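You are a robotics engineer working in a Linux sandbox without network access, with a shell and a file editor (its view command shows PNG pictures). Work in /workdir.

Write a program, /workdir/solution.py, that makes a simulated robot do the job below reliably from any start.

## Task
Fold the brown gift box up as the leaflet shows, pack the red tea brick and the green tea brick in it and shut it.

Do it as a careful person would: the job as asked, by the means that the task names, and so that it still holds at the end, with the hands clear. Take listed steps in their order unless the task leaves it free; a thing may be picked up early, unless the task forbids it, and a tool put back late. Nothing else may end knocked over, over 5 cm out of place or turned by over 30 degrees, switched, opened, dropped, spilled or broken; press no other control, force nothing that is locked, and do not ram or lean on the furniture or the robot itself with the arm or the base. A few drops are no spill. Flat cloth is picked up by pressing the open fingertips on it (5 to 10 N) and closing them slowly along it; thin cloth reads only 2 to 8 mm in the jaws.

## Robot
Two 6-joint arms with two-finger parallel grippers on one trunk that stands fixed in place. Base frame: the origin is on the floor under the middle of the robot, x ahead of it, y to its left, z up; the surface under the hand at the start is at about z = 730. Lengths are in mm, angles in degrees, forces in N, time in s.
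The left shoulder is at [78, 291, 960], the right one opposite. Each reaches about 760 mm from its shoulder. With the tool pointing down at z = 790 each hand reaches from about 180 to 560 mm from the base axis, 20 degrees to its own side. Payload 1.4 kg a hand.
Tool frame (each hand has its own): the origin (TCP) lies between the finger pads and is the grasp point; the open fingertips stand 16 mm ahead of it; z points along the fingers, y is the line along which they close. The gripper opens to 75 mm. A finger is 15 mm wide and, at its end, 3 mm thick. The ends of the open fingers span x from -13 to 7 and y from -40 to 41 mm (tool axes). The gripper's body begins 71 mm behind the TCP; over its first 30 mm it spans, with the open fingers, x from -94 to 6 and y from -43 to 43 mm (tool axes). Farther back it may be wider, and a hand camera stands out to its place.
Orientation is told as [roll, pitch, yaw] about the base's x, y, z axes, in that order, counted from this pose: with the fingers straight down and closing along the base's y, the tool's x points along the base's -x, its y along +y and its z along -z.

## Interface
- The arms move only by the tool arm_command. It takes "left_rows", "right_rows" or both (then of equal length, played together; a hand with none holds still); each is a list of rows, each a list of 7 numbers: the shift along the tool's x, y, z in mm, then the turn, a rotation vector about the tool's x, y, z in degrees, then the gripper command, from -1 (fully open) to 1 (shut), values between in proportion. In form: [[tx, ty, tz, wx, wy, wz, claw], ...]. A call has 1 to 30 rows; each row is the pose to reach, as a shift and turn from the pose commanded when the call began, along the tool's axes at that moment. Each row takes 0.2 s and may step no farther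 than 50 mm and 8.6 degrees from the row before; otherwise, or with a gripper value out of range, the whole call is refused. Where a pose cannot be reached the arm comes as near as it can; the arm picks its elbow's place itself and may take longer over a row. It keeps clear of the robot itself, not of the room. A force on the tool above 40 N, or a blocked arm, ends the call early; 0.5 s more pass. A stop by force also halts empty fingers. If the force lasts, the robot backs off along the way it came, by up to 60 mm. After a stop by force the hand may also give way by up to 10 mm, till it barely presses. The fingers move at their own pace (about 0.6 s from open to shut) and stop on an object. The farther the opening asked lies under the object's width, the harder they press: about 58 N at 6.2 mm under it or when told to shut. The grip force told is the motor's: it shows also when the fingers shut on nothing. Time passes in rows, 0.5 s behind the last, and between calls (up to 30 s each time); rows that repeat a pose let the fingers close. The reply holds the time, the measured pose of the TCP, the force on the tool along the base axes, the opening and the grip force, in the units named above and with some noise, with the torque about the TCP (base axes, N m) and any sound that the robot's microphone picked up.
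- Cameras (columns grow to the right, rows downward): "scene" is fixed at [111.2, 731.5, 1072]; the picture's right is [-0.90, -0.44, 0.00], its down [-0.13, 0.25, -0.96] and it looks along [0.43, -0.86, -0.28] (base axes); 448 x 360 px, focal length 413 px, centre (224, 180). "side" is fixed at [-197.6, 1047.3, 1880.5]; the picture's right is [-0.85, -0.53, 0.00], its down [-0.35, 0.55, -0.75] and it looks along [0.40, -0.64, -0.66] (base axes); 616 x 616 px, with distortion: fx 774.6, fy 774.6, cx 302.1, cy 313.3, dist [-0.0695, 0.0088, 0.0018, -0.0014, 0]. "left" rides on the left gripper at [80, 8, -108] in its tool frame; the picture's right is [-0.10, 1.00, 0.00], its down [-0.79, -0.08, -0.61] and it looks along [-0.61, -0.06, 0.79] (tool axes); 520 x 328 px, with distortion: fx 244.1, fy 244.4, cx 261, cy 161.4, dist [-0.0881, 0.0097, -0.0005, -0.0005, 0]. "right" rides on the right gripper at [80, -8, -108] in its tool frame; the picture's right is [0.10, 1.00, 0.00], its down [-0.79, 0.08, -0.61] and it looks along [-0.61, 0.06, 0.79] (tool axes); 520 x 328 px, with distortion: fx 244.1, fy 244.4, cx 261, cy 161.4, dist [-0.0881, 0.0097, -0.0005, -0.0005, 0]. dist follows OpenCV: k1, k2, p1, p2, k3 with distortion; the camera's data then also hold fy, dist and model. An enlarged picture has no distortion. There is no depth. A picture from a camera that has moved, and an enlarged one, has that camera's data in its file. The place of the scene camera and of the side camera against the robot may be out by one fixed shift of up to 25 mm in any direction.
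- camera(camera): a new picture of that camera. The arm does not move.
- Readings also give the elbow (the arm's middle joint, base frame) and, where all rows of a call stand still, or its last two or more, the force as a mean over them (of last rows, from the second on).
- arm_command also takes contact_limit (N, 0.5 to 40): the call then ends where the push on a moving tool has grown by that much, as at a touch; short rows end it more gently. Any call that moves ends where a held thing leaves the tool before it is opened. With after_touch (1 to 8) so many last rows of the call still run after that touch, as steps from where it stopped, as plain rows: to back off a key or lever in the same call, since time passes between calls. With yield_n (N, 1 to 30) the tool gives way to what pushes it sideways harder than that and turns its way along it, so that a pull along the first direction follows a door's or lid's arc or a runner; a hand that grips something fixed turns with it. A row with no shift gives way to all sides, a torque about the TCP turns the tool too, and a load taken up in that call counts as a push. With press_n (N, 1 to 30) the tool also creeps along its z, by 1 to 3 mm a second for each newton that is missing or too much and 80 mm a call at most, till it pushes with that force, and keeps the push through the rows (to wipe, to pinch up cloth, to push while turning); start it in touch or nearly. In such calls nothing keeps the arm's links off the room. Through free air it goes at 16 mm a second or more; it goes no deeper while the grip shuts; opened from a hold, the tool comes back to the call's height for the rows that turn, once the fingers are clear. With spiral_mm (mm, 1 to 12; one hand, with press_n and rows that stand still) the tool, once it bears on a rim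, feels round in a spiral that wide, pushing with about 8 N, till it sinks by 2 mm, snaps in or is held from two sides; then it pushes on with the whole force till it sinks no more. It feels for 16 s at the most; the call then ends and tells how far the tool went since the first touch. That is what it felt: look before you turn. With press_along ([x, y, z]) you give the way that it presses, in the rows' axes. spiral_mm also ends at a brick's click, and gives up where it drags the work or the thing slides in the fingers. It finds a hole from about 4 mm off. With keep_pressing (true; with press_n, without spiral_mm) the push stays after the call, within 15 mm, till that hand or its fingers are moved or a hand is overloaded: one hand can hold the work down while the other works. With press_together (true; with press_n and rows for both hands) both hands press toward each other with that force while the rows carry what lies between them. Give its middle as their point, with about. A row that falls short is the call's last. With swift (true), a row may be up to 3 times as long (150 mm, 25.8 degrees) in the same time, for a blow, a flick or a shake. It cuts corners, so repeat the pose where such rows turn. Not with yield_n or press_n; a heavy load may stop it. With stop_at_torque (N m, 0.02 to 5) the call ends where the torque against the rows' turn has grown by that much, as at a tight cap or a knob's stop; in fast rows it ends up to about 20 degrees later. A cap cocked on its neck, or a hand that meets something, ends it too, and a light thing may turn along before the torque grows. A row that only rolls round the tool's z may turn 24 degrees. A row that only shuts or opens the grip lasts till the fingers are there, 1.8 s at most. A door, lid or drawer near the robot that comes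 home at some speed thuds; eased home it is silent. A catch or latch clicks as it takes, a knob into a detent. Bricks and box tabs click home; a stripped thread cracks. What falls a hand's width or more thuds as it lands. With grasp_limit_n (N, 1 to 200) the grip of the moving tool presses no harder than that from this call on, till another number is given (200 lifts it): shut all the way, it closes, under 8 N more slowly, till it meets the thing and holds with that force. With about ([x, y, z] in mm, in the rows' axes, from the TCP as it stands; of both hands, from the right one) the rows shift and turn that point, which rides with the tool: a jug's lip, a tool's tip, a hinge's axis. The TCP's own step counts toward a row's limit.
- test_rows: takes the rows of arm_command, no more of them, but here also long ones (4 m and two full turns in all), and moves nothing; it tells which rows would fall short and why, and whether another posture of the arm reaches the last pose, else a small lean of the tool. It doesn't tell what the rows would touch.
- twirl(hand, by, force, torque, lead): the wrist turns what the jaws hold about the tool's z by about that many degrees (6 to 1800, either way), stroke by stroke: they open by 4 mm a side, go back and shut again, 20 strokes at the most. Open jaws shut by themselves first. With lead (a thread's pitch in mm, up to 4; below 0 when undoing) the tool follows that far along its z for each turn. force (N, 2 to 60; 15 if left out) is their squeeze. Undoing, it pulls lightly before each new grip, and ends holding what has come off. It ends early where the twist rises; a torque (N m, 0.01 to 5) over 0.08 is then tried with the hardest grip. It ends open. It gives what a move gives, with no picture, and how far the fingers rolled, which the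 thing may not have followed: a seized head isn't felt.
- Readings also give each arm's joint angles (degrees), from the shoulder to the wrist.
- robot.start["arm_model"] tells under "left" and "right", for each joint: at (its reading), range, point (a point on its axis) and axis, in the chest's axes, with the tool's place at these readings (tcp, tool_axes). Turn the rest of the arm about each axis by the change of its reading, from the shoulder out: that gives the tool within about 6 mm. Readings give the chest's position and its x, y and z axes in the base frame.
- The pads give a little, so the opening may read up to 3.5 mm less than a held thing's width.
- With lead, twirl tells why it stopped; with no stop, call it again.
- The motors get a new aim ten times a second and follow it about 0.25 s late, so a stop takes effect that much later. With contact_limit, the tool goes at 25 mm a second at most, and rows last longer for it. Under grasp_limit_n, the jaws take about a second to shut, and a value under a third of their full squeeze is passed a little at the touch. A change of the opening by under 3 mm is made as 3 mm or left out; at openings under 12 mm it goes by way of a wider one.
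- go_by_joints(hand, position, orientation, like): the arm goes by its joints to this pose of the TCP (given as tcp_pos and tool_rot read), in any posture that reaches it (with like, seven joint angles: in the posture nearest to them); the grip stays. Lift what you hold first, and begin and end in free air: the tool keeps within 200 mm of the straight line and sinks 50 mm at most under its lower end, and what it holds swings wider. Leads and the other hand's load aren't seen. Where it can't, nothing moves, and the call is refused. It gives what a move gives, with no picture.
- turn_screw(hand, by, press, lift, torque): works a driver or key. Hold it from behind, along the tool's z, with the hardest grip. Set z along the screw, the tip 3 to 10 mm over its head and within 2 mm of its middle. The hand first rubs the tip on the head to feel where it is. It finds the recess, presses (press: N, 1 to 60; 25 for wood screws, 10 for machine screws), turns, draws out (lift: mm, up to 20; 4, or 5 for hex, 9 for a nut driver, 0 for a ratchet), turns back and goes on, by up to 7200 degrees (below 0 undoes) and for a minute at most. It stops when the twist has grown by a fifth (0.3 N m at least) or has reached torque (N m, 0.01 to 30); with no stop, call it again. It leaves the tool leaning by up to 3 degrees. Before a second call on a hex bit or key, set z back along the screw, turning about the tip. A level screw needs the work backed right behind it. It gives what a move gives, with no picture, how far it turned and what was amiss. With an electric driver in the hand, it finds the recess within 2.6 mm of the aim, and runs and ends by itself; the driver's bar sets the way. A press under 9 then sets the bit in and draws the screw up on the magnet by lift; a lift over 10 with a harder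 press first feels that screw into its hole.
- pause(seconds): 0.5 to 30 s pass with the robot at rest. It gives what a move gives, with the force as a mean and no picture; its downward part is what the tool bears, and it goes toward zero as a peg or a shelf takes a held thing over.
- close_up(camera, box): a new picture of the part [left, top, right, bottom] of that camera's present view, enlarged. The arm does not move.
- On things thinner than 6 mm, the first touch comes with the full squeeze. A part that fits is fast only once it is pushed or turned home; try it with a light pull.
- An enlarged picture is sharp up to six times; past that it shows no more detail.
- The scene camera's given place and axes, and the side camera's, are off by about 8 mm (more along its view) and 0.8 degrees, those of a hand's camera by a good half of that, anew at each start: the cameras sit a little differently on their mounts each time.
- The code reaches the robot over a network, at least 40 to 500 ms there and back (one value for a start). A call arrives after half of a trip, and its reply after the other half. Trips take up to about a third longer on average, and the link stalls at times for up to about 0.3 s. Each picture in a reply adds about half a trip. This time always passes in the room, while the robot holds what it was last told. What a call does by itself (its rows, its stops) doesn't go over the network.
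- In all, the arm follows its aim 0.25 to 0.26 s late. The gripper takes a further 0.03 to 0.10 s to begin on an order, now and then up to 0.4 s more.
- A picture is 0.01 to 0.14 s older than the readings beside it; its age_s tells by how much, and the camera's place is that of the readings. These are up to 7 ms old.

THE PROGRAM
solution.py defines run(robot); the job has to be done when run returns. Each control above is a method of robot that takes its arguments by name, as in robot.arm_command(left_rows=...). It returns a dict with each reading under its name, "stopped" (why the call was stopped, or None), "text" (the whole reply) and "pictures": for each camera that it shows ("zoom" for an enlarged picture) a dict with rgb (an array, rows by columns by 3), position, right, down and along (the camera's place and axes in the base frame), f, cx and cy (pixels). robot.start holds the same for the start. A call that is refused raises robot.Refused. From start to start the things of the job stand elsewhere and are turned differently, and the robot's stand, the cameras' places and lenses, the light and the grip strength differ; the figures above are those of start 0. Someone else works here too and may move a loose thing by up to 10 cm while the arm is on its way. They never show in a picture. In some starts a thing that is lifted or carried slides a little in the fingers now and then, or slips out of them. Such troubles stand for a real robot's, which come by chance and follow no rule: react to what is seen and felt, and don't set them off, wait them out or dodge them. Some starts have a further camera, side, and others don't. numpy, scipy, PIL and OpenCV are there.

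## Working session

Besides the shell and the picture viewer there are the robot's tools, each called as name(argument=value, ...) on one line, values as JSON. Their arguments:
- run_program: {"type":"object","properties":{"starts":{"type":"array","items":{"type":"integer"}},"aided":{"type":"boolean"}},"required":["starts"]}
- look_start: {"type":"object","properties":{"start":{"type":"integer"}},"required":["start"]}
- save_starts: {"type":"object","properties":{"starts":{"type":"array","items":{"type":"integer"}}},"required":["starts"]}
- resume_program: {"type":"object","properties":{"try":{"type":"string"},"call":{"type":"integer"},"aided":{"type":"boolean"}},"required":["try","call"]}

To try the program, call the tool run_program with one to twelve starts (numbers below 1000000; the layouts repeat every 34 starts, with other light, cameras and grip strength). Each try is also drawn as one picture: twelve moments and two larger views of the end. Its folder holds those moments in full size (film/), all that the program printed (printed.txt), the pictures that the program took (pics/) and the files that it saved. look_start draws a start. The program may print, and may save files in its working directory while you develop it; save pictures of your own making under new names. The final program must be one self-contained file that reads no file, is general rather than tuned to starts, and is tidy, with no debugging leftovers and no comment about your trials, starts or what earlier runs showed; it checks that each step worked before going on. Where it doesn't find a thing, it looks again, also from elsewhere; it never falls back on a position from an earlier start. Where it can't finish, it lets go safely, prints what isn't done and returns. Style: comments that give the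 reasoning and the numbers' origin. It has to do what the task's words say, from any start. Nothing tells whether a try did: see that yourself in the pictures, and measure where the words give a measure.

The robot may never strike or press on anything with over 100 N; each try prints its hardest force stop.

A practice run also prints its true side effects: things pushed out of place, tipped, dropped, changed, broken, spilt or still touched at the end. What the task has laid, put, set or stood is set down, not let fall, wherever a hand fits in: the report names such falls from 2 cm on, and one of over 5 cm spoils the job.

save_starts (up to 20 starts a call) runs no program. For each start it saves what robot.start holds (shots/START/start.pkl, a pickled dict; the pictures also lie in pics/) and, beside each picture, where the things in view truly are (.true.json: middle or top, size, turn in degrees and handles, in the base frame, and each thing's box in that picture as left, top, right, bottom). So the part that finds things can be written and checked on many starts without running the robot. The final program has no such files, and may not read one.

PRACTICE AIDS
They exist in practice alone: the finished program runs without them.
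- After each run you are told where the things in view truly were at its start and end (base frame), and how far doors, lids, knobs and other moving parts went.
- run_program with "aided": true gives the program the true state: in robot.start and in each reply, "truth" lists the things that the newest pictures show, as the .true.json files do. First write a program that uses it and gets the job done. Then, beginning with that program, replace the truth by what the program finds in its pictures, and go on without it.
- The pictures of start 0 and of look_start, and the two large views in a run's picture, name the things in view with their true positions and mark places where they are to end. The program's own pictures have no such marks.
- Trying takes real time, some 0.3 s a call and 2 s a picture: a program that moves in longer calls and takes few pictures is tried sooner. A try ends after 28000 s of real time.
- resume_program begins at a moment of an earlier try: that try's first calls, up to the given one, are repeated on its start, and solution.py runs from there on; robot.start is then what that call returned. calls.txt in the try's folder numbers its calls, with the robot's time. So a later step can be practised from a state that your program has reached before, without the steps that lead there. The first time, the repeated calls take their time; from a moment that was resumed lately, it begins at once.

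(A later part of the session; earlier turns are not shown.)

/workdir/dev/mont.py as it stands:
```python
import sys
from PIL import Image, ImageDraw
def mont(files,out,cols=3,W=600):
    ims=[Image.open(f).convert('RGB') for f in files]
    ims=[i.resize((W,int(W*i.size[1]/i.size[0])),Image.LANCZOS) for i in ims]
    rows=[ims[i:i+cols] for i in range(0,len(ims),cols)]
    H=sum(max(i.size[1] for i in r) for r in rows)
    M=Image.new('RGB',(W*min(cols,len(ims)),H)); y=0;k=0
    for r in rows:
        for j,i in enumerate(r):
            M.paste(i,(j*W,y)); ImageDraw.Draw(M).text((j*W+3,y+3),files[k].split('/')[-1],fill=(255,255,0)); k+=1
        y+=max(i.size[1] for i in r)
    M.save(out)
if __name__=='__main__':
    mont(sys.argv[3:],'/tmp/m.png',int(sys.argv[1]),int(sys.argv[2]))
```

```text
truly, at the end (base frame, mm): brown gift box middle [342.0, -156.0, 731.0], turned -17.0 degrees; red tea brick middle [301.0, -139.0, 757.0], turned 74.0 degrees; brown gift box inside top [342.0, -154.0, 733.0], turned -17.0 degrees; green tea brick middle [383.0, -164.0, 744.0], turned 163.0 degrees; brown gift box wall top middle [324.0, -217.0, 771.0], turned to 89.5 degrees (shut 90.0, open 0.0); brown gift box front wall middle [323.0, -220.0, 751.0], turned to 89.2 degrees (shut 90.0, open 0.0); brown gift box right front ear middle [379.0, -233.0, 751.0], turned to 89.5 degrees (shut 90.0, open 0.0); brown gift box inner wall middle [325.0, -213.0, 751.0], turned to 89.4 degrees (shut 90.0, open 0.0); brown gift box left front ear middle [269.0, -200.0, 751.0], turned to 89.5 degrees (shut 90.0, open 0.0); brown gift box right side middle [420.0, -179.0, 751.0], turned to 89.0 degrees (shut 90.0, open 0.0); brown gift box left side middle [263.0, -133.0, 751.0],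 turned to 89.0 degrees (shut 90.0, open 0.0); brown gift box right back ear middle [417.0, -111.0, 751.0], turned to 85.9 degrees (shut 90.0, open 0.0); brown gift box left back ear middle [303.0, -77.0, 751.0], turned to 86.1 degrees (shut 90.0, open 0.0); brown gift box back wall middle [366.0, -74.0, 736.0], turned to 13.8 degrees (shut 90.0, open 0.0); brown gift box right lid wing middle [454.0, -45.0, 797.0], turned to 95.7 degrees (shut 90.0, open 0.0); brown gift box lid flap middle [394.0, 18.0, 844.0], turned to 71.1 degrees (shut 90.0, open 0.0)
truly, parts that move: brown gift box left front ear turns from 90 (shut) to 0 (open) degrees: -0 at the start, -13.1 to 139.2 on the way, 89.5 at the end; brown gift box left side turns from 90 (shut) to 0 (open) degrees: 0 at the start, 0 to 140.5 on the way, 89 at the end; brown gift box right front ear turns from 90 (shut) to 0 (open) degrees: -0 at the start, -13.8 to 139.7 on the way, 89.5 at the end; brown gift box front wall turns from 90 (shut) to 0 (open) degrees: -0 at the start, -0.2 to 92 on the way, 89.2 at the end; brown gift box wall top turns from 90 (shut) to 0 (open) degrees: -0 at the start, -0 to 94.9 on the way, 89.5 at the end; brown gift box inner wall turns from 90 (shut) to 0 (open) degrees: 0 at the start, -0.1 to 111.3 on the way, 89.4 at the end; brown gift box left back ear turns from 90 (shut) to 0 (open) degrees: 0 at the start, -13.1 to 147.1 on the way, 86.1 at the end; brown gift box back wall turns from 90 (shut) to 0 (open) degrees: -0 at the start, -3.9 to 90.7 on the way, 13.8 at the end
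5 s: room where the red brick lay
35 s: room where the green brick lay
55 s: left side
167 s: right side
351 s: left front ear
392 s: right front ear
434 s: inner wall
481 s: front wall
536 s: tabs
605 s: right back ear
701 s: left back ear
747 s: left lid wing
861 s: lid flap
970 s: right lid wing
1076 s: back wall
1127 s: red tea brick
1184 s: green tea brick
1210 s: lid
1287 s: lid is tried again: the lid does not stay shut
1307 s: lid
1386 s: lid is tried again: the lid does not stay shut
1405 s: lid
1484 s: lid is tried again: the lid does not stay shut
1503 s: lid
1579 s: lid is tried again: the lid does not stay shut
1614 s: moving the box is tried again: stopped in row 6 (right hand): the force on the tool passed its limit at 57 N (the readings are from after the stop); the commanded pose is now the measured one
1628 s: lid
1661 s: lid is tried again: the box is not where it was
Stopped: lid: the box is not where it was. Not done: lid

start 1007: the program ran to its end; ended at 1207 s after 515 calls; force stops 0; side effects: none; picture: runs/058_start1007/film.png
truly, at the start (base frame, mm): brown gift box middle [396.0, -9.0, 731.0], turned -87.0 degrees; red tea brick middle [441.0, 266.0, 741.0], turned 144.0 degrees; brown gift box inside top [398.0, -9.0, 733.0], turned -87.0 degrees; green tea brick middle [386.0, -223.0, 741.0], turned 106.0 degrees; brown gift box left front ear middle [305.0, 88.0, 731.0], turned to -0.0 degrees (shut 90.0, open 0.0); brown gift box left side middle [392.0, 92.0, 731.0], turned to 0.0 degrees (shut 90.0, open 0.0); brown gift box front wall middle [310.0, -13.0, 731.0], turned to -0.0 degrees (shut 90.0, open 0.0); brown gift box wall top middle [287.0, -14.0, 731.0], turned to -0.0 degrees (shut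 90.0, open 0.0); brown gift box inner wall middle [265.0, -15.0, 731.0], turned to 0.0 degrees (shut 90.0, open 0.0); brown gift box left back ear middle [477.0, 96.0, 731.0], turned to 0.0 degrees (shut 90.0, open 0.0); brown gift box back wall middle [483.0, -5.0, 731.0], turned to -0.0 degrees (shut 90.0, open 0.0); brown gift box right front ear middle [314.0, -114.0, 731.0], turned to -0.0 degrees (shut 90.0, open 0.0); brown gift box right side middle [401.0, -110.0, 731.0], turned to 0.0 degrees (shut 90.0, open 0.0); brown gift box left lid wing middle [562.0, 90.0, 731.0], turned to 0.0 degrees (shut 90.0, open 0.0); brown gift box lid middle [564.0, -2.0, 731.0], turned to 0.0 degrees (shut 90.0, open 0.0); brown gift box right back ear middle [486.0, -106.0, 731.0], turned to 0.0 degrees (shut 90.0, open 0.0)
truly, at the end (base frame, mm): brown gift box middle [353.0, 25.0, 731.0], turned -162.0 degrees; red tea brick middle [383.0, 37.0, 744.0], turned 18.0 degrees; brown gift box inside top [353.0, 23.0, 733.0], turned -162.0 degrees; green tea brick middle [323.0, 16.0, 744.0], turned 19.0 degrees; brown gift box left front ear middle [387.0, 103.0, 751.0], turned to 89.5 degrees (shut 90.0, open 0.0); brown gift box wall top middle [333.0, 85.0, 771.0], turned to 82.5 degrees (shut 90.0, open 0.0); brown gift box front wall middle [332.0, 88.0, 751.0], turned to 89.2 degrees (shut 90.0, open 0.0); brown gift box inner wall middle [334.0, 81.0, 752.0], turned to 96.3 degrees (shut 90.0, open 0.0); brown gift box lid flap middle [335.0, 77.0, 755.0], turned to 85.9 degrees (shut 90.0, open 0.0); brown gift box right front ear middle [278.0, 66.0, 751.0], turned to 89.5 degrees (shut 90.0, open 0.0); brown gift box right back ear middle [316.0, -54.0,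 751.0], turned to 89.4 degrees (shut 90.0, open 0.0); brown gift box back wall middle [374.0, -40.0, 751.0], turned to 86.8 degrees (shut 90.0, open 0.0); brown gift box left side middle [430.0, 50.0, 751.0], turned to 89.1 degrees (shut 90.0, open 0.0); brown gift box left lid wing middle [426.0, 44.0, 756.0], turned to 95.9 degrees (shut 90.0, open 0.0); brown gift box lid middle [355.0, 18.0, 770.0], turned to 93.3 degrees (shut 90.0, open 0.0)
truly, parts that move: brown gift box left front ear turns from 90 (shut) to 0 (open) degrees: -0 at the start, -13.5 to 139.2 on the way, 89.5 at the end; brown gift box left side turns from 90 (shut) to 0 (open) degrees: 0 at the start, 0 to 140.7 on the way, 89.1 at the end; brown gift box front wall turns from 90 (shut) to 0 (open) degrees: -0 at the start, -0.7 to 92.3 on the way, 89.2 at the end; brown gift box wall top turns from 90 (shut) to 0 (open) degrees: -0 at the start, -0 to 98.7 on the way, 82.5 at the end; brown gift box inner wall turns from 90 (shut) to 0 (open) degrees: 0 at the start, -0.1 to 111.1 on the way, 96.3 at the end; brown gift box left back ear turns from 90 (shut) to 0 (open) degrees: 0 at the start, -13.5 to 148.3 on the way, 89.2 at the end; brown gift box back wall turns from 90 (shut) to 0 (open) degrees: -0 at the start, -4.9 to 90.7 on the way, 86.8 at the end; brown gift box right front ear turns from 90 (shut) to 0 (open) degrees: -0 at the start, -14.6 to 139.6 on the way, 89.5 at the end
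4 s: room where the red brick lay
30 s: room where the green brick lay
50 s: left side
157 s: right side
306 s: right front ear
346 s: left front ear
387 s: inner wall
433 s: front wall
487 s: tabs
558 s: right back ear
632 s: left back ear
675 s: right lid wing
808 s: lid flap
884 s: left lid wing
991 s: back wall
1040 s: green tea brick
1098 s: red tea brick
1124 s: lid

start 1008: the program ran to its end; ended at 1304 s after 547 calls; force stops 0; side effects: none; picture: runs/058_start1008/film.png
truly, at the start (base frame, mm): brown gift box middle [388.0, 77.0, 731.0], turned -126.0 degrees; red tea brick middle [428.0, 302.0, 741.0], turned 123.0 degrees; brown gift box inside top [390.0, 76.0, 733.0], turned -126.0 degrees; green tea brick middle [403.0, -122.0, 741.0], turned 36.0 degrees; brown gift box left front ear middle [377.0, 210.0, 731.0], turned to -0.0 degrees (shut 90.0, open 0.0); brown gift box inner wall middle [282.0, 154.0, 731.0], turned to 0.0 degrees (shut 90.0, open 0.0); brown gift box wall top middle [300.0, 141.0, 731.0], turned to -0.0 degrees (shut 90.0, open 0.0); brown gift box front wall middle [319.0, 128.0, 731.0], turned to -0.0 degrees (shut 90.0, open 0.0); brown gift box left side middle [448.0, 159.0, 731.0], turned to 0.0 degrees (shut 90.0, open 0.0); brown gift box right front ear middle [258.0, 47.0, 731.0], turned to -0.0 degrees (shut 90.0, open 0.0); brown gift box left back ear middle [517.0, 108.0, 731.0], turned to 0.0 degrees (shut 90.0, open 0.0); brown gift box right side middle [329.0, -5.0, 731.0], turned to 0.0 degrees (shut 90.0, open 0.0); brown gift box back wall middle [458.0, 26.0, 731.0], turned to -0.0 degrees (shut 90.0, open 0.0); brown gift box right back ear middle [398.0, -55.0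, 731.0], turned to 0.0 degrees (shut 90.0, open 0.0); brown gift box left lid wing middle [579.0, 51.0, 731.0], turned to 0.0 degrees (shut 90.0, open 0.0); brown gift box lid middle [524.0, -21.0, 731.0], turned to 0.0 degrees (shut 90.0, open 0.0)
truly, at the end (base frame, mm): brown gift box middle [362.0, -75.0, 731.0], turned -163.0 degrees; red tea brick middle [391.0, -65.0, 744.0], turned 17.0 degrees; brown gift box inside top [362.0, -76.0, 733.0], turned -163.0 degrees; green tea brick middle [332.0, -83.0, 744.0], turned 17.0 degrees; brown gift box right back ear middle [324.0, -153.0, 751.0], turned to 89.2 degrees (shut 90.0, open 0.0); brown gift box back wall middle [382.0, -139.0, 751.0], turned to 86.9 degrees (shut 90.0, open 0.0); brown gift box right lid wing middle [292.0, -102.0, 755.0], turned to 99.1 degrees (shut 90.0, open 0.0); brown gift box right side middle [284.0, -99.0, 751.0], turned to 89.3 degrees (shut 90.0, open 0.0); brown gift box left back ear middle [438.0, -118.0, 751.0], turned to 89.4 degrees (shut 90.0, open 0.0); brown gift box lid middle [364.0, -82.0, 769.0], turned to 94.1 degrees (shut 90.0, open 0.0); brown gift box right front ear middle [288.0, -31.0, 751.0], turned to 89.5 degrees (shut 90.0, open 0.0); brown gift box left lid wing middle [435.0, -57.0, 755.0], turned to 97.3 degrees (shut 90.0, open 0.0); brown gift box left side middle [440.0, -50.0, 751.0], turned to 89.2 degrees (shut 90.0, open 0.0); brown gift box lid flap middle [345.0, -22.0, 753.0], turned to 84.8 degrees (shut 90.0, open 0.0); brown gift box wall top middle [343.0, -14.0, 771.0], turned to 85.1 degrees (shut 90.0, open 0.0); brown gift box inner wall middle [344.0, -18.0, 752.0], turned to 94.3 degrees (shut 90.0, open 0.0)
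truly, parts that move: brown gift box left front ear turns from 90 (shut) to 0 (open) degrees: -0 at the start, -20 to 139.6 on the way, 89.5 at the end; brown gift box inner wall turns from 90 (shut) to 0 (open) degrees: 0 at the start, -0.1 to 111.3 on the way, 94.3 at the end; brown gift box wall top turns from 90 (shut) to 0 (open) degrees: -0 at the start, -0 to 105.7 on the way, 85.1 at the end; brown gift box front wall turns from 90 (shut) to 0 (open) degrees: -0 at the start, -0.4 to 91.3 on the way, 89.2 at the end; brown gift box left side turns from 90 (shut) to 0 (open) degrees: 0 at the start, 0 to 142.9 on the way, 89.2 at the end; brown gift box right front ear turns from 90 (shut) to 0 (open) degrees: -0 at the start, -18.7 to 139.6 on the way, 89.5 at the end; brown gift box left back ear turns from 90 (shut) to 0 (open) degrees: 0 at the start, -20 to 146.5 on the way, 89.4 at the end; brown gift box right side turns from 90 (shut) to 0 (open) degrees: 0 at the start, 0 to 142.5 on the way, 89.3 at the end
5 s: room where the red brick lay
30 s: room where the green brick lay
63 s: left side
170 s: right side
345 s: left front ear
389 s: right front ear
435 s: inner wall
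482 s: front wall
538 s: tabs
603 s: left back ear
704 s: right back ear
748 s: lid flap
825 s: right lid wing
984 s: left lid wing
1095 s: back wall
1144 s: green tea brick
1192 s: red tea brick
1218 s: lid

start 1009: the program ran to its end; ended at 1258 s after 453 calls; force stops 0; side effects: none; picture: runs/058_start1009/film.png
truly, at the start (base frame, mm): brown gift box middle [339.0, 137.0, 731.0], turned -109.0 degrees; red tea brick middle [414.0, 337.0, 741.0], turned -46.0 degrees; brown gift box inside top [340.0, 136.0, 733.0], turned -109.0 degrees; green tea brick middle [414.0, -75.0, 741.0], turned 113.0 degrees; brown gift box left front ear middle [289.0, 261.0, 731.0], turned to -0.0 degrees (shut 90.0, open 0.0); brown gift box left side middle [372.0, 233.0, 731.0], turned to 0.0 degrees (shut 90.0, open 0.0); brown gift box front wall middle [257.0, 165.0, 731.0], turned to -0.0 degrees (shut 90.0, open 0.0); brown gift box wall top middle [236.0, 172.0, 731.0], turned to -0.0 degrees (shut 90.0, open 0.0); brown gift box inner wall middle [214.0, 180.0, 731.0], turned to 0.0 degrees (shut 90.0, open 0.0); brown gift box left back ear middle [452.0, 205.0, 731.0], turned to 0.0 degrees (shut 90.0, open 0.0); brown gift box back wall middle [420.0, 109.0, 731.0], turned to -0.0 degrees (shut 90.0, open 0.0); brown gift box right front ear middle [223.0, 70.0, 731.0], turned to -0.0 degrees (shut 90.0, open 0.0); brown gift box right side middle [306.0, 41.0, 731.0], turned to 0.0 degrees (shut 90.0, open 0.0); brown gift box left lid wing middle [529.0, 168.0, 731.0], turned to 0.0 degrees (shut 90.0, open 0.0); brown gift box right back ear middle [387.0, 14.0, 731.0], turned to 0.0 degrees (shut 90.0, open 0.0); brown gift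 box lid middle [497.0, 83.0, 731.0], turned to 0.0 degrees (shut 90.0, open 0.0)
truly, at the end (base frame, mm): brown gift box middle [411.0, 51.0, 731.0], turned 167.0 degrees; red tea brick middle [397.0, 432.0, 741.0], turned -70.0 degrees; brown gift box inside top [411.0, 49.0, 733.0], turned 167.0 degrees; green tea brick middle [404.0, -433.0, 741.0], turned 70.0 degrees; brown gift box lid flap middle [357.0, -187.0, 732.0], turned to 0.2 degrees (shut 90.0, open 0.0); brown gift box right front ear middle [367.0, 129.0, 754.0], turned to 82.0 degrees (shut 90.0, open 0.0); brown gift box wall top middle [431.0, 139.0, 766.0], turned to 24.6 degrees (shut 90.0, open 0.0); brown gift box inner wall middle [427.0, 122.0, 777.0], turned to 79.0 degrees (shut 90.0, open 0.0); brown gift box front wall middle [428.0, 127.0, 747.0], turned to 53.1 degrees (shut 90.0, open 0.0); brown gift box lid middle [374.0, -113.0, 732.0], turned to -0.1 degrees (shut 90.0, open 0.0); brown gift box right lid wing middle [284.0, -95.0, 732.0], turned to 0.2 degrees (shut 90.0, open 0.0); brown gift box left lid wing middle [463.0, -135.0, 732.0], turned to 0.4 degrees (shut 90.0, open 0.0); brown gift box right side middle [329.0, 69.0, 751.0], turned to 83.3 degrees (shut 90.0, open 0.0); brown gift box left front ear middle [484.0, 102.0, 753.0], turned to 82.4 degrees (shut 90.0, open 0.0); brown gift box right back ear middle [311.0, -14.0, 751.0], turned to 0.4 degrees (shut 90.0, open 0.0); brown gift box back wall middle [392.0, -34.0, 732.0], turned to 0.1 degrees (shut 90.0, open 0.0)
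truly, parts that move: brown gift box left front ear turns from 90 (shut) to 0 (open) degrees: -0 at the start, -13.4 to 139.3 on the way, 82.4 at the end; brown gift box left side turns from 90 (shut) to 0 (open) degrees: 0 at the start, 0 to 140.6 on the way, 83.8 at the end; brown gift box front wall turns from 90 (shut) to 0 (open) degrees: -0 at the start, -0.3 to 92.4 on the way, 53.1 at the end; brown gift box wall top turns from 90 (shut) to 0 (open) degrees: -0 at the start, -2.5 to 98.6 on the way, 24.6 at the end; brown gift box inner wall turns from 90 (shut) to 0 (open) degrees: 0 at the start, 0 to 132.6 on the way, 79 at the end; brown gift box left back ear turns from 90 (shut) to 0 (open) degrees: 0 at the start, -13.4 to 1 on the way, -1.2 at the end; brown gift box back wall turns from 90 (shut) to 0 (open) degrees: -0 at the start, -2.4 to 2 on the way, 0.1 at the end; brown gift box right front ear turns from 90 (shut) to 0 (open) degrees: -0 at the start, -11.6 to 139 on the way, 82 at the end
4 s: room where the red brick lay
36 s: room where the green brick lay
88 s: left side
214 s: right side
376 s: right front ear
421 s: left front ear
469 s: inner wall
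521 s: front wall
586 s: tabs
697 s: tabs is tried again: the front wall does not lock
719 s: tabs
832 s: tabs is tried again: the front wall does not lock
854 s: tabs
975 s: tabs is tried again: the front wall does not lock
997 s: tabs
1108 s: tabs is tried again: the front wall does not lock
1129 s: tabs
1241 s: tabs is tried again: the front wall does not lock
Stopped: tabs: the front wall does not lock. Not done: tabs, left back ear, right back ear, left lid wing, right lid wing, lid flap, back wall, red tea brick, green tea brick, lid

start 1010: the program ran to its end; ended at 1612 s after 717 calls; force stops 0; side effects: none; picture: runs/058_start1010/film.png
truly, at the start (base frame, mm): brown gift box middle [443.0, 62.0, 731.0], turned -107.0 degrees; red tea brick middle [499.0, 241.0, 741.0], turned -71.0 degrees; brown gift box inside top [445.0, 62.0, 733.0], turned -107.0 degrees; green tea brick middle [454.0, -204.0, 741.0], turned 160.0 degrees; brown gift box left front ear middle [390.0, 184.0, 731.0], turned to -0.0 degrees (shut 90.0, open 0.0); brown gift box inner wall middle [318.0, 101.0, 731.0], turned to 0.0 degrees (shut 90.0, open 0.0); brown gift box wall top middle [339.0, 95.0, 731.0], turned to -0.0 degrees (shut 90.0, open 0.0); brown gift box front wall middle [361.0, 88.0, 731.0], turned to -0.0 degrees (shut 90.0, open 0.0); brown gift box left side middle [473.0, 159.0, 731.0], turned to 0.0 degrees (shut 90.0, open 0.0); brown gift box right front ear middle [330.0, -8.0, 731.0], turned to -0.0 degrees (shut 90.0, open 0.0); brown gift box left back ear middle [555.0, 133.0, 731.0], turned to 0.0 degrees (shut 90.0, open 0.0); brown gift box right side middle [413.0, -35.0, 731.0], turned to 0.0 degrees (shut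 90.0, open 0.0); brown gift box back wall middle [526.0, 36.0, 731.0], turned to -0.0 degrees (shut 90.0, open 0.0); brown gift box right back ear middle [495.0, -60.0, 731.0], turned to 0.0 degrees (shut 90.0, open 0.0); brown gift box left lid wing middle [633.0, 99.0, 731.0], turned to 0.0 degrees (shut 90.0, open 0.0); brown gift box lid middle [603.0, 12.0, 731.0], turned to 0.0 degrees (shut 90.0, open 0.0)
truly, at the end (base frame, mm): brown gift box middle [358.0, -171.0, 731.0], turned -15.0 degrees; red tea brick middle [310.0, -163.0, 757.0], turned 77.0 degrees; brown gift box inside top [359.0, -169.0, 733.0], turned -15.0 degrees; green tea brick middle [394.0, -181.0, 744.0], turned 166.0 degrees; brown gift box wall top middle [342.0, -232.0, 771.0], turned to 87.9 degrees (shut 90.0, open 0.0); brown gift box front wall middle [341.0, -236.0, 751.0], turned to 89.2 degrees (shut 90.0, open 0.0); brown gift box inner wall middle [343.0, -229.0, 752.0], turned to 91.0 degrees (shut 90.0, open 0.0); brown gift box right front ear middle [398.0, -247.0, 751.0], turned to 89.5 degrees (shut 90.0, open 0.0); brown gift box left front ear middle [287.0, -218.0, 751.0], turned to 89.5 degrees (shut 90.0, open 0.0); brown gift box right side middle [437.0, -191.0, 751.0], turned to 90.4 degrees (shut 90.0, open 0.0); brown gift box left side middle [279.0, -150.0, 751.0], turned to 88.8 degrees (shut 90.0, open 0.0); brown gift box lid flap middle [376.0, -103.0, 888.0], turned to 73.0 degrees (shut 90.0, open 0.0); brown gift box right lid wing middle [450.0, -118.0, 825.0], turned to 95.5 degrees (shut 90.0, open 0.0); brown gift box left lid wing middle [303.0, -80.0, 824.0], turned to 93.9 degrees (shut 90.0, open 0.0); brown gift box lid middle [381.0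, -85.0, 823.0], turned to 43.4 degrees (shut 90.0, open 0.0); brown gift box right back ear middle [432.0, -123.0, 751.0], turned to 86.7 degrees (shut 90.0, open 0.0)
truly, parts that move: brown gift box left front ear turns from 90 (shut) to 0 (open) degrees: -0 at the start, -11.5 to 139.5 on the way, 89.5 at the end; brown gift box inner wall turns from 90 (shut) to 0 (open) degrees: 0 at the start, -0.2 to 109.5 on the way, 91 at the end; brown gift box wall top turns from 90 (shut) to 0 (open) degrees: -0 at the start, -0 to 100.8 on the way, 87.9 at the end; brown gift box front wall turns from 90 (shut) to 0 (open) degrees: -0 at the start, -0.4 to 92 on the way, 89.2 at the end; brown gift box left side turns from 90 (shut) to 0 (open) degrees: 0 at the start, 0 to 139.7 on the way, 88.8 at the end; brown gift box right front ear turns from 90 (shut) to 0 (open) degrees: -0 at the start, -11.2 to 138.8 on the way, 89.5 at the end; brown gift box left back ear turns from 90 (shut) to 0 (open) degrees: 0 at the start, -11.5 to 146.7 on the way, 85.9 at the end; brown gift box right side turns from 90 (shut) to 0 (open) degrees: 0 at the start, 0 to 139.6 on the way, 90.4 at the end
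4 s: room where the red brick lay
31 s: room where the green brick lay
54 s: left side
183 s: right side
292 s: left front ear
335 s: right front ear
382 s: inner wall
428 s: front wall
481 s: tabs
541 s: right back ear
639 s: left back ear
686 s: left lid wing
795 s: lid flap
901 s: right lid wing
1006 s: back wall
1055 s: red tea brick
1112 s: green tea brick
1137 s: lid
1212 s: lid is tried again: stopped in row 3 (right hand): the held thing left the tool; the commanded pose is now the measured one
1230 s: lid
1308 s: lid is tried again: the lid does not stay shut
1327 s: lid
1405 s: lid is tried again: the lid does not stay shut
1424 s: lid
1501 s: lid is tried again: the lid does not stay shut
1520 s: lid
1599 s: lid is tried again: the lid does not stay shut
Stopped: lid: the lid does not stay shut. Not done: lid
```

```bash
cd /workdir; ls runs/058_start1006 runs/058_start1006/film; for s in 1006 1010; do echo $s; awk '$2>1120 && $2<1215' runs/058_start$s/calls.txt | grep -v arm_command | tr '\n' ';'; echo; awk '$2>1050 && $2<1140' runs/058_start$s/calls.txt | grep -v arm_command | tr '\n' ';'; echo; done; ls runs/058_start1006/pics | grep png | tr '\n' ' '; echo; ls runs/058_start1010/pics | grep png | tr '\n' ' '
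```

```text
runs/058_start1006:
calls.txt
film
film.png
pics
printed.txt
solution.py

runs/058_start1006/film:
00_0s.png
01_42s.png
02_106s.png
03_181s.png
04_299s.png
05_478s.png
06_659s.png
07_865s.png
08_1071s.png
09_1307s.png
10_1503s.png
11_1676s.png
1006
464 1123.8 s camera;469 1137.4 s camera;474 1150.7 s camera;478 1156.9 s camera;481 1167.2 s camera;487 1184.2 s camera;490 1190.3 s camera;495 1203.4 s camera;499 1209.6 s camera;
442 1071.0 s pause;446 1076.3 s camera;449 1085.5 s camera;453 1093.9 s camera;459 1109.4 s camera;464 1123.8 s camera;469 1137.4 s camera;
1010
474 1131.3 s camera;478 1137.2 s camera;481 1143.7 s camera;487 1154.3 s camera;492 1168.9 s camera;498 1179.8 s camera;502 1185.7 s camera;
443 1052.1 s camera;448 1065.1 s camera;453 1078.3 s camera;457 1084.7 s camera;460 1095.5 s camera;466 1112.2 s camera;469 1118.5 s camera;474 1131.3 s camera;478 1137.2 s camera;
000_left.png 000_right.png 000_scene.png 000_side.png 004_zoom.png 005_zoom.png 006_scene.png 007_left.png 008_right.png 014_left.png 027_right.png 039_left.png 060_left.png 081_left.png 099_left.png 103_right.png 120_right.png 138_right.png 156_right.png 158_right.png 174_right.png 178_left.png 184_left.png 188_right.png 193_left.png 200_left.png 206_right.png 211_left.png 218_left.png 223_left.png 243_right.png 248_left.png 267_left.png 272_right.png 276_left.png 298_left.png 303_right.png 309_left.png 315_left.png 320_left.png 325_left.png 328_right.png 335_right.png 338_left.png 344_right.png 351_right.png 356_left.png 371_left.png 388_left.png 405_left.png 409_left.png 425_left.png 441_left.png 444_right.png 452_right.png 455_right.png 470_right.png 484_right.png 500_right.png 503_left.png 507_right.png 513_right.png 518_right.png 524_left.png 529_left.png 533_left.png 536_right.png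 542_right.png 545_right.png 551_right.png 555_right.png 558_right.png 562_left.png 567_right.png 573_left.png 581_right.png 594_right.png 603_scene.png 604_left.png 605_right.png 609_right.png 613_left.png 618_right.png 624_left.png 629_right.png 643_right.png 652_scene.png 653_left.png 654_right.png 658_right.png 664_left.png 669_right.png 675_left.png 680_right.png 694_right.png 703_scene.png 704_left.png 705_right.png 709_right.png 713_left.png 718_right.png 724_left.png 729_right.png 742_right.png 753_scene.png 754_left.png 755_right.png 759_right.png 768_scene.png 769_left.png 770_right.png 774_right.png 778_left.png 783_right.png 
000_left.png 000_right.png 000_scene.png 000_side.png 003_zoom.png 004_zoom.png 005_scene.png 006_left.png 007_right.png 013_left.png 024_right.png 037_left.png 057_left.png 079_left.png 098_left.png 101_left.png 107_left.png 111_left.png 128_left.png 145_left.png 163_left.png 166_right.png 173_left.png 180_left.png 186_right.png 192_left.png 199_left.png 205_left.png 224_right.png 228_left.png 245_left.png 251_right.png 255_left.png 274_left.png 280_right.png 286_left.png 293_left.png 297_left.png 304_left.png 307_right.png 312_right.png 315_left.png 322_right.png 329_right.png 334_left.png 349_left.png 364_left.png 380_left.png 383_left.png 400_left.png 416_left.png 419_right.png 427_right.png 430_right.png 445_right.png 459_right.png 476_right.png 479_left.png 483_right.png 489_right.png 494_right.png 500_left.png 505_left.png 509_left.png 512_right.png 519_right.png 522_right.png 527_right.png 531_right.png 534_right.png 540_left.png 545_right.png 552_left.png 556_right.png 577_scene.png 578_left.png 579_right.png 583_right.png 590_left.png 595_right.png 601_left.png 605_right.png 619_right.png 628_scene.png 629_left.png 630_right.png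 634_right.png 640_left.png 645_right.png 650_left.png 655_right.png 669_right.png 678_scene.png 679_left.png 680_right.png 684_right.png 689_left.png 694_right.png 699_left.png 704_right.png 718_right.png 727_scene.png 728_left.png 729_right.png 733_right.png 739_left.png 744_right.png 750_left.png 755_right.png 768_right.png 
```

View /workdir/runs/058_start1010/film.png

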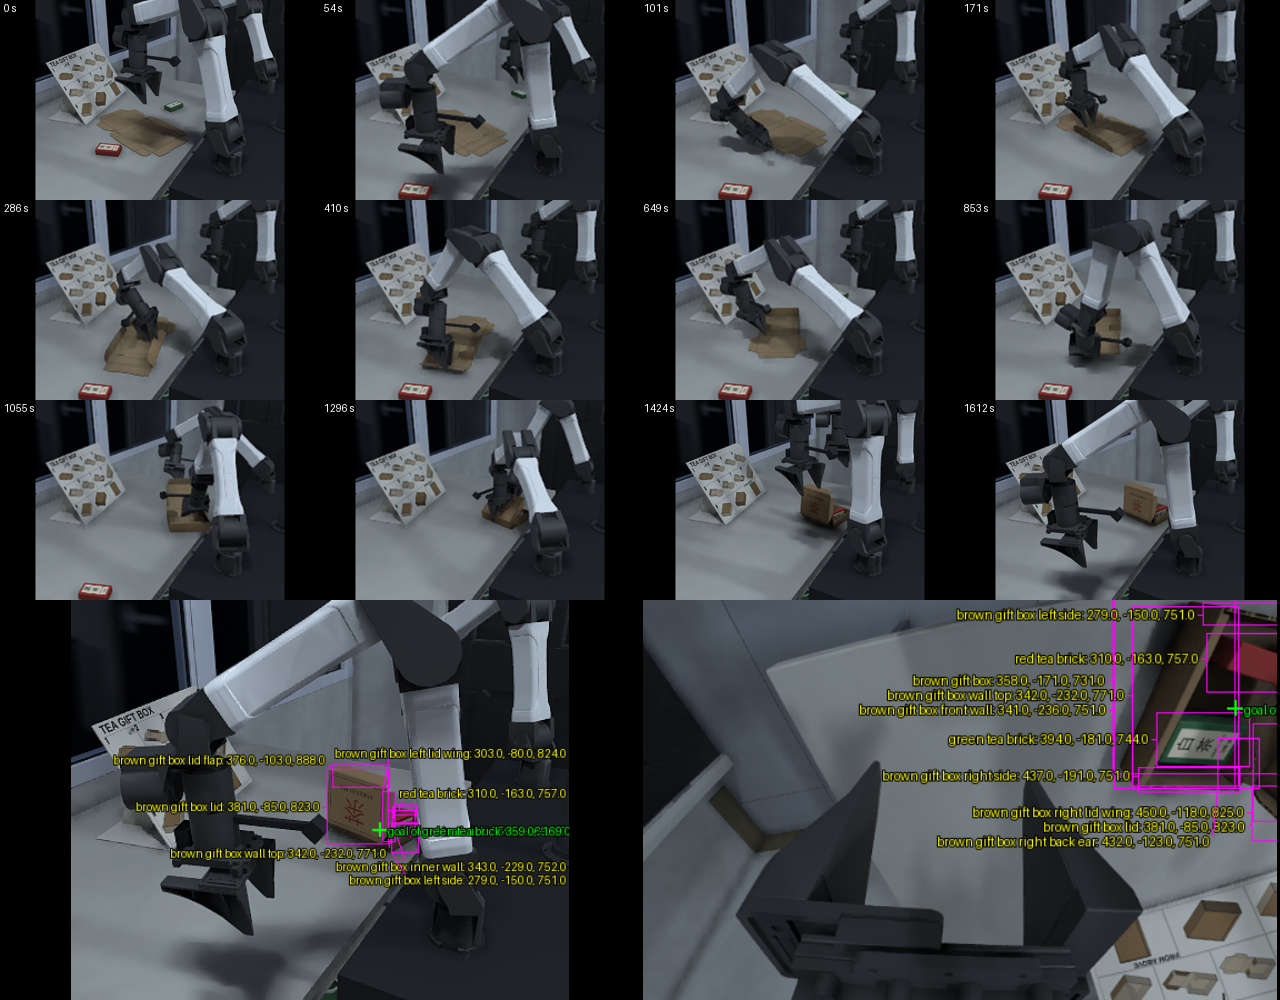

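```bash
cd /workdir; A=runs/058_start1010/pics; B=runs/058_start1006/pics; python3 dev/mont.py 4 400 $A/500_left.png $A/505_left.png $A/509_left.png $A/512_right.png $A/519_right.png $A/527_right.png $A/531_right.png $A/534_right.png $B/524_left.png $B/529_left.png $B/533_left.png $B/536_right.png $B/542_right.png $B/551_right.png $B/555_right.png $B/558_right.png; cp /tmp/m.png /tmp/m1.png; for s in 1002 1009 1001; do echo $s; t=$(grep -m1 "s: front wall" runs/058_start$s/printed.txt | cut -d' ' -f1); awk -v t=$t '$2>=t && $2<t+175 {printf "%s:%s%s ", $1, $2, ($4=="arm_command"?"":"("$4")")}' runs/058_start$s/calls.txt; echo; ls runs/058_start$s/pics | grep png | awk -F_ '$1>190 && $1<330' | tr '\n' ' '; echo; done
```

```text
1002
222:524.3 223:528.8 224:528.9(camera) 225:531.0 226:535.0 227:536.2 228:538.6 229:538.7(camera) 230:541.0 231:542.0 232:543.2 233:544.2 234:545.2 235:546.6 236:547.7 237:548.7 238:550.9 239:554.7 240:557.7 241:561.5 242:563.7 243:568.7 244:572.9 245:573.0(camera) 246:576.3 247:580.6 248:583.2 249:587.5 250:587.6(camera) 251:589.8 252:593.4 253:594.8 254:596.0 255:598.7 256:598.8(camera) 257:601.6 258:602.6 259:603.6 260:604.8 261:605.8 262:606.8 263:612.3 264:614.5 265:616.1 266:620.8 267:622.0 268:625.0 269:627.7 270:629.3 271:633.5 272:636.6 273:638.2 274:642.8 275:645.6 276:650.6 277:653.5 278:658.6 279:661.4 280:666.5 281:667.7 282:669.3 283:669.4(camera) 284:672.4 285:673.8 286:676.0 287:677.4 288:679.6 289:682.5 290:686.7 291:689.1 292:691.5 293:691.6(camera) 294:691.8(camera) 295:692.0(camera) 
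194_left.png 198_right.png 205_right.png 208_left.png 214_right.png 220_right.png 226_left.png 232_right.png 239_right.png 245_right.png 263_left.png 269_right.png 286_right.png 291_left.png 298_right.png 327_right.png 
1009
196:521.1 197:524.5 198:529.1 199:529.6(camera) 200:532.1 201:536.5 202:539.4 203:540.6(go_by_joints) 204:541.0(camera) 205:544.2 206:545.6 207:546.9 208:548.2 209:549.6 210:551.0 211:552.3 212:554.3 213:555.6 214:558.2 215:562.3 216:565.8 217:570.0 218:572.5 219:577.5 220:582.0 221:582.4(camera) 222:586.4 223:589.9 224:594.5 225:599.1 226:599.5(camera) 227:601.9 228:606.9 229:610.2 230:610.6(camera) 231:613.9 232:615.2 233:616.6 234:618.1 235:619.5 236:620.9 237:622.2 238:623.6 239:629.5 240:632.1 241:634.0 242:638.9 243:640.5 244:644.1 245:646.8 246:652.5 247:655.6 248:661.2 249:664.3 250:670.3 251:673.4 252:679.5 253:682.7 254:688.9 255:690.5 256:692.5 257:693.0(camera) 
192_left.png 199_left.png 205_right.png 211_left.png 217_left.png 223_left.png 242_right.png 247_left.png 265_left.png 271_right.png 275_left.png 305_left.png 315_scene.png 316_left.png 317_right.png 321_right.png 325_left.png 
1001
216:554.2 217:558.6 218:558.8(camera) 219:561.4 220:565.7 221:567.0 222:570.2 223:570.4(camera) 224:572.8 225:573.9 226:575.0 227:576.1 228:577.3 229:578.4 230:580.1 231:581.3 232:582.4 233:584.8 234:588.7 235:591.8 236:595.8 237:598.1 238:602.8 239:607.2 240:607.4(camera) 241:610.5 242:615.0 243:618.2 244:622.5 245:622.7(camera) 246:625.3 247:629.2 248:630.5 249:633.7 250:633.9(camera) 251:637.1 252:638.3 253:639.6 254:640.7 255:641.9 256:643.0 257:648.7 258:651.3 259:653.0 260:658.3 261:660.1 262:661.4 263:664.7 264:667.3 265:673.2 266:674.5 267:676.3 268:676.5(camera) 269:679.5 270:684.0 271:687.4 272:688.4(go_by_joints) 273:691.7 274:691.9(camera)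 275:694.1 276:697.5 277:698.8 278:703.2 279:703.4(camera) 280:706.0 281:708.9 282:714.7 283:720.4(pause) 
196_right.png 200_left.png 205_right.png 212_right.png 217_left.png 222_left.png 226_left.png 231_right.png 238_right.png 243_right.png 261_left.png 266_right.png 284_right.png 290_left.png 295_right.png 314_right.png 321_left.png 326_right.png 
```

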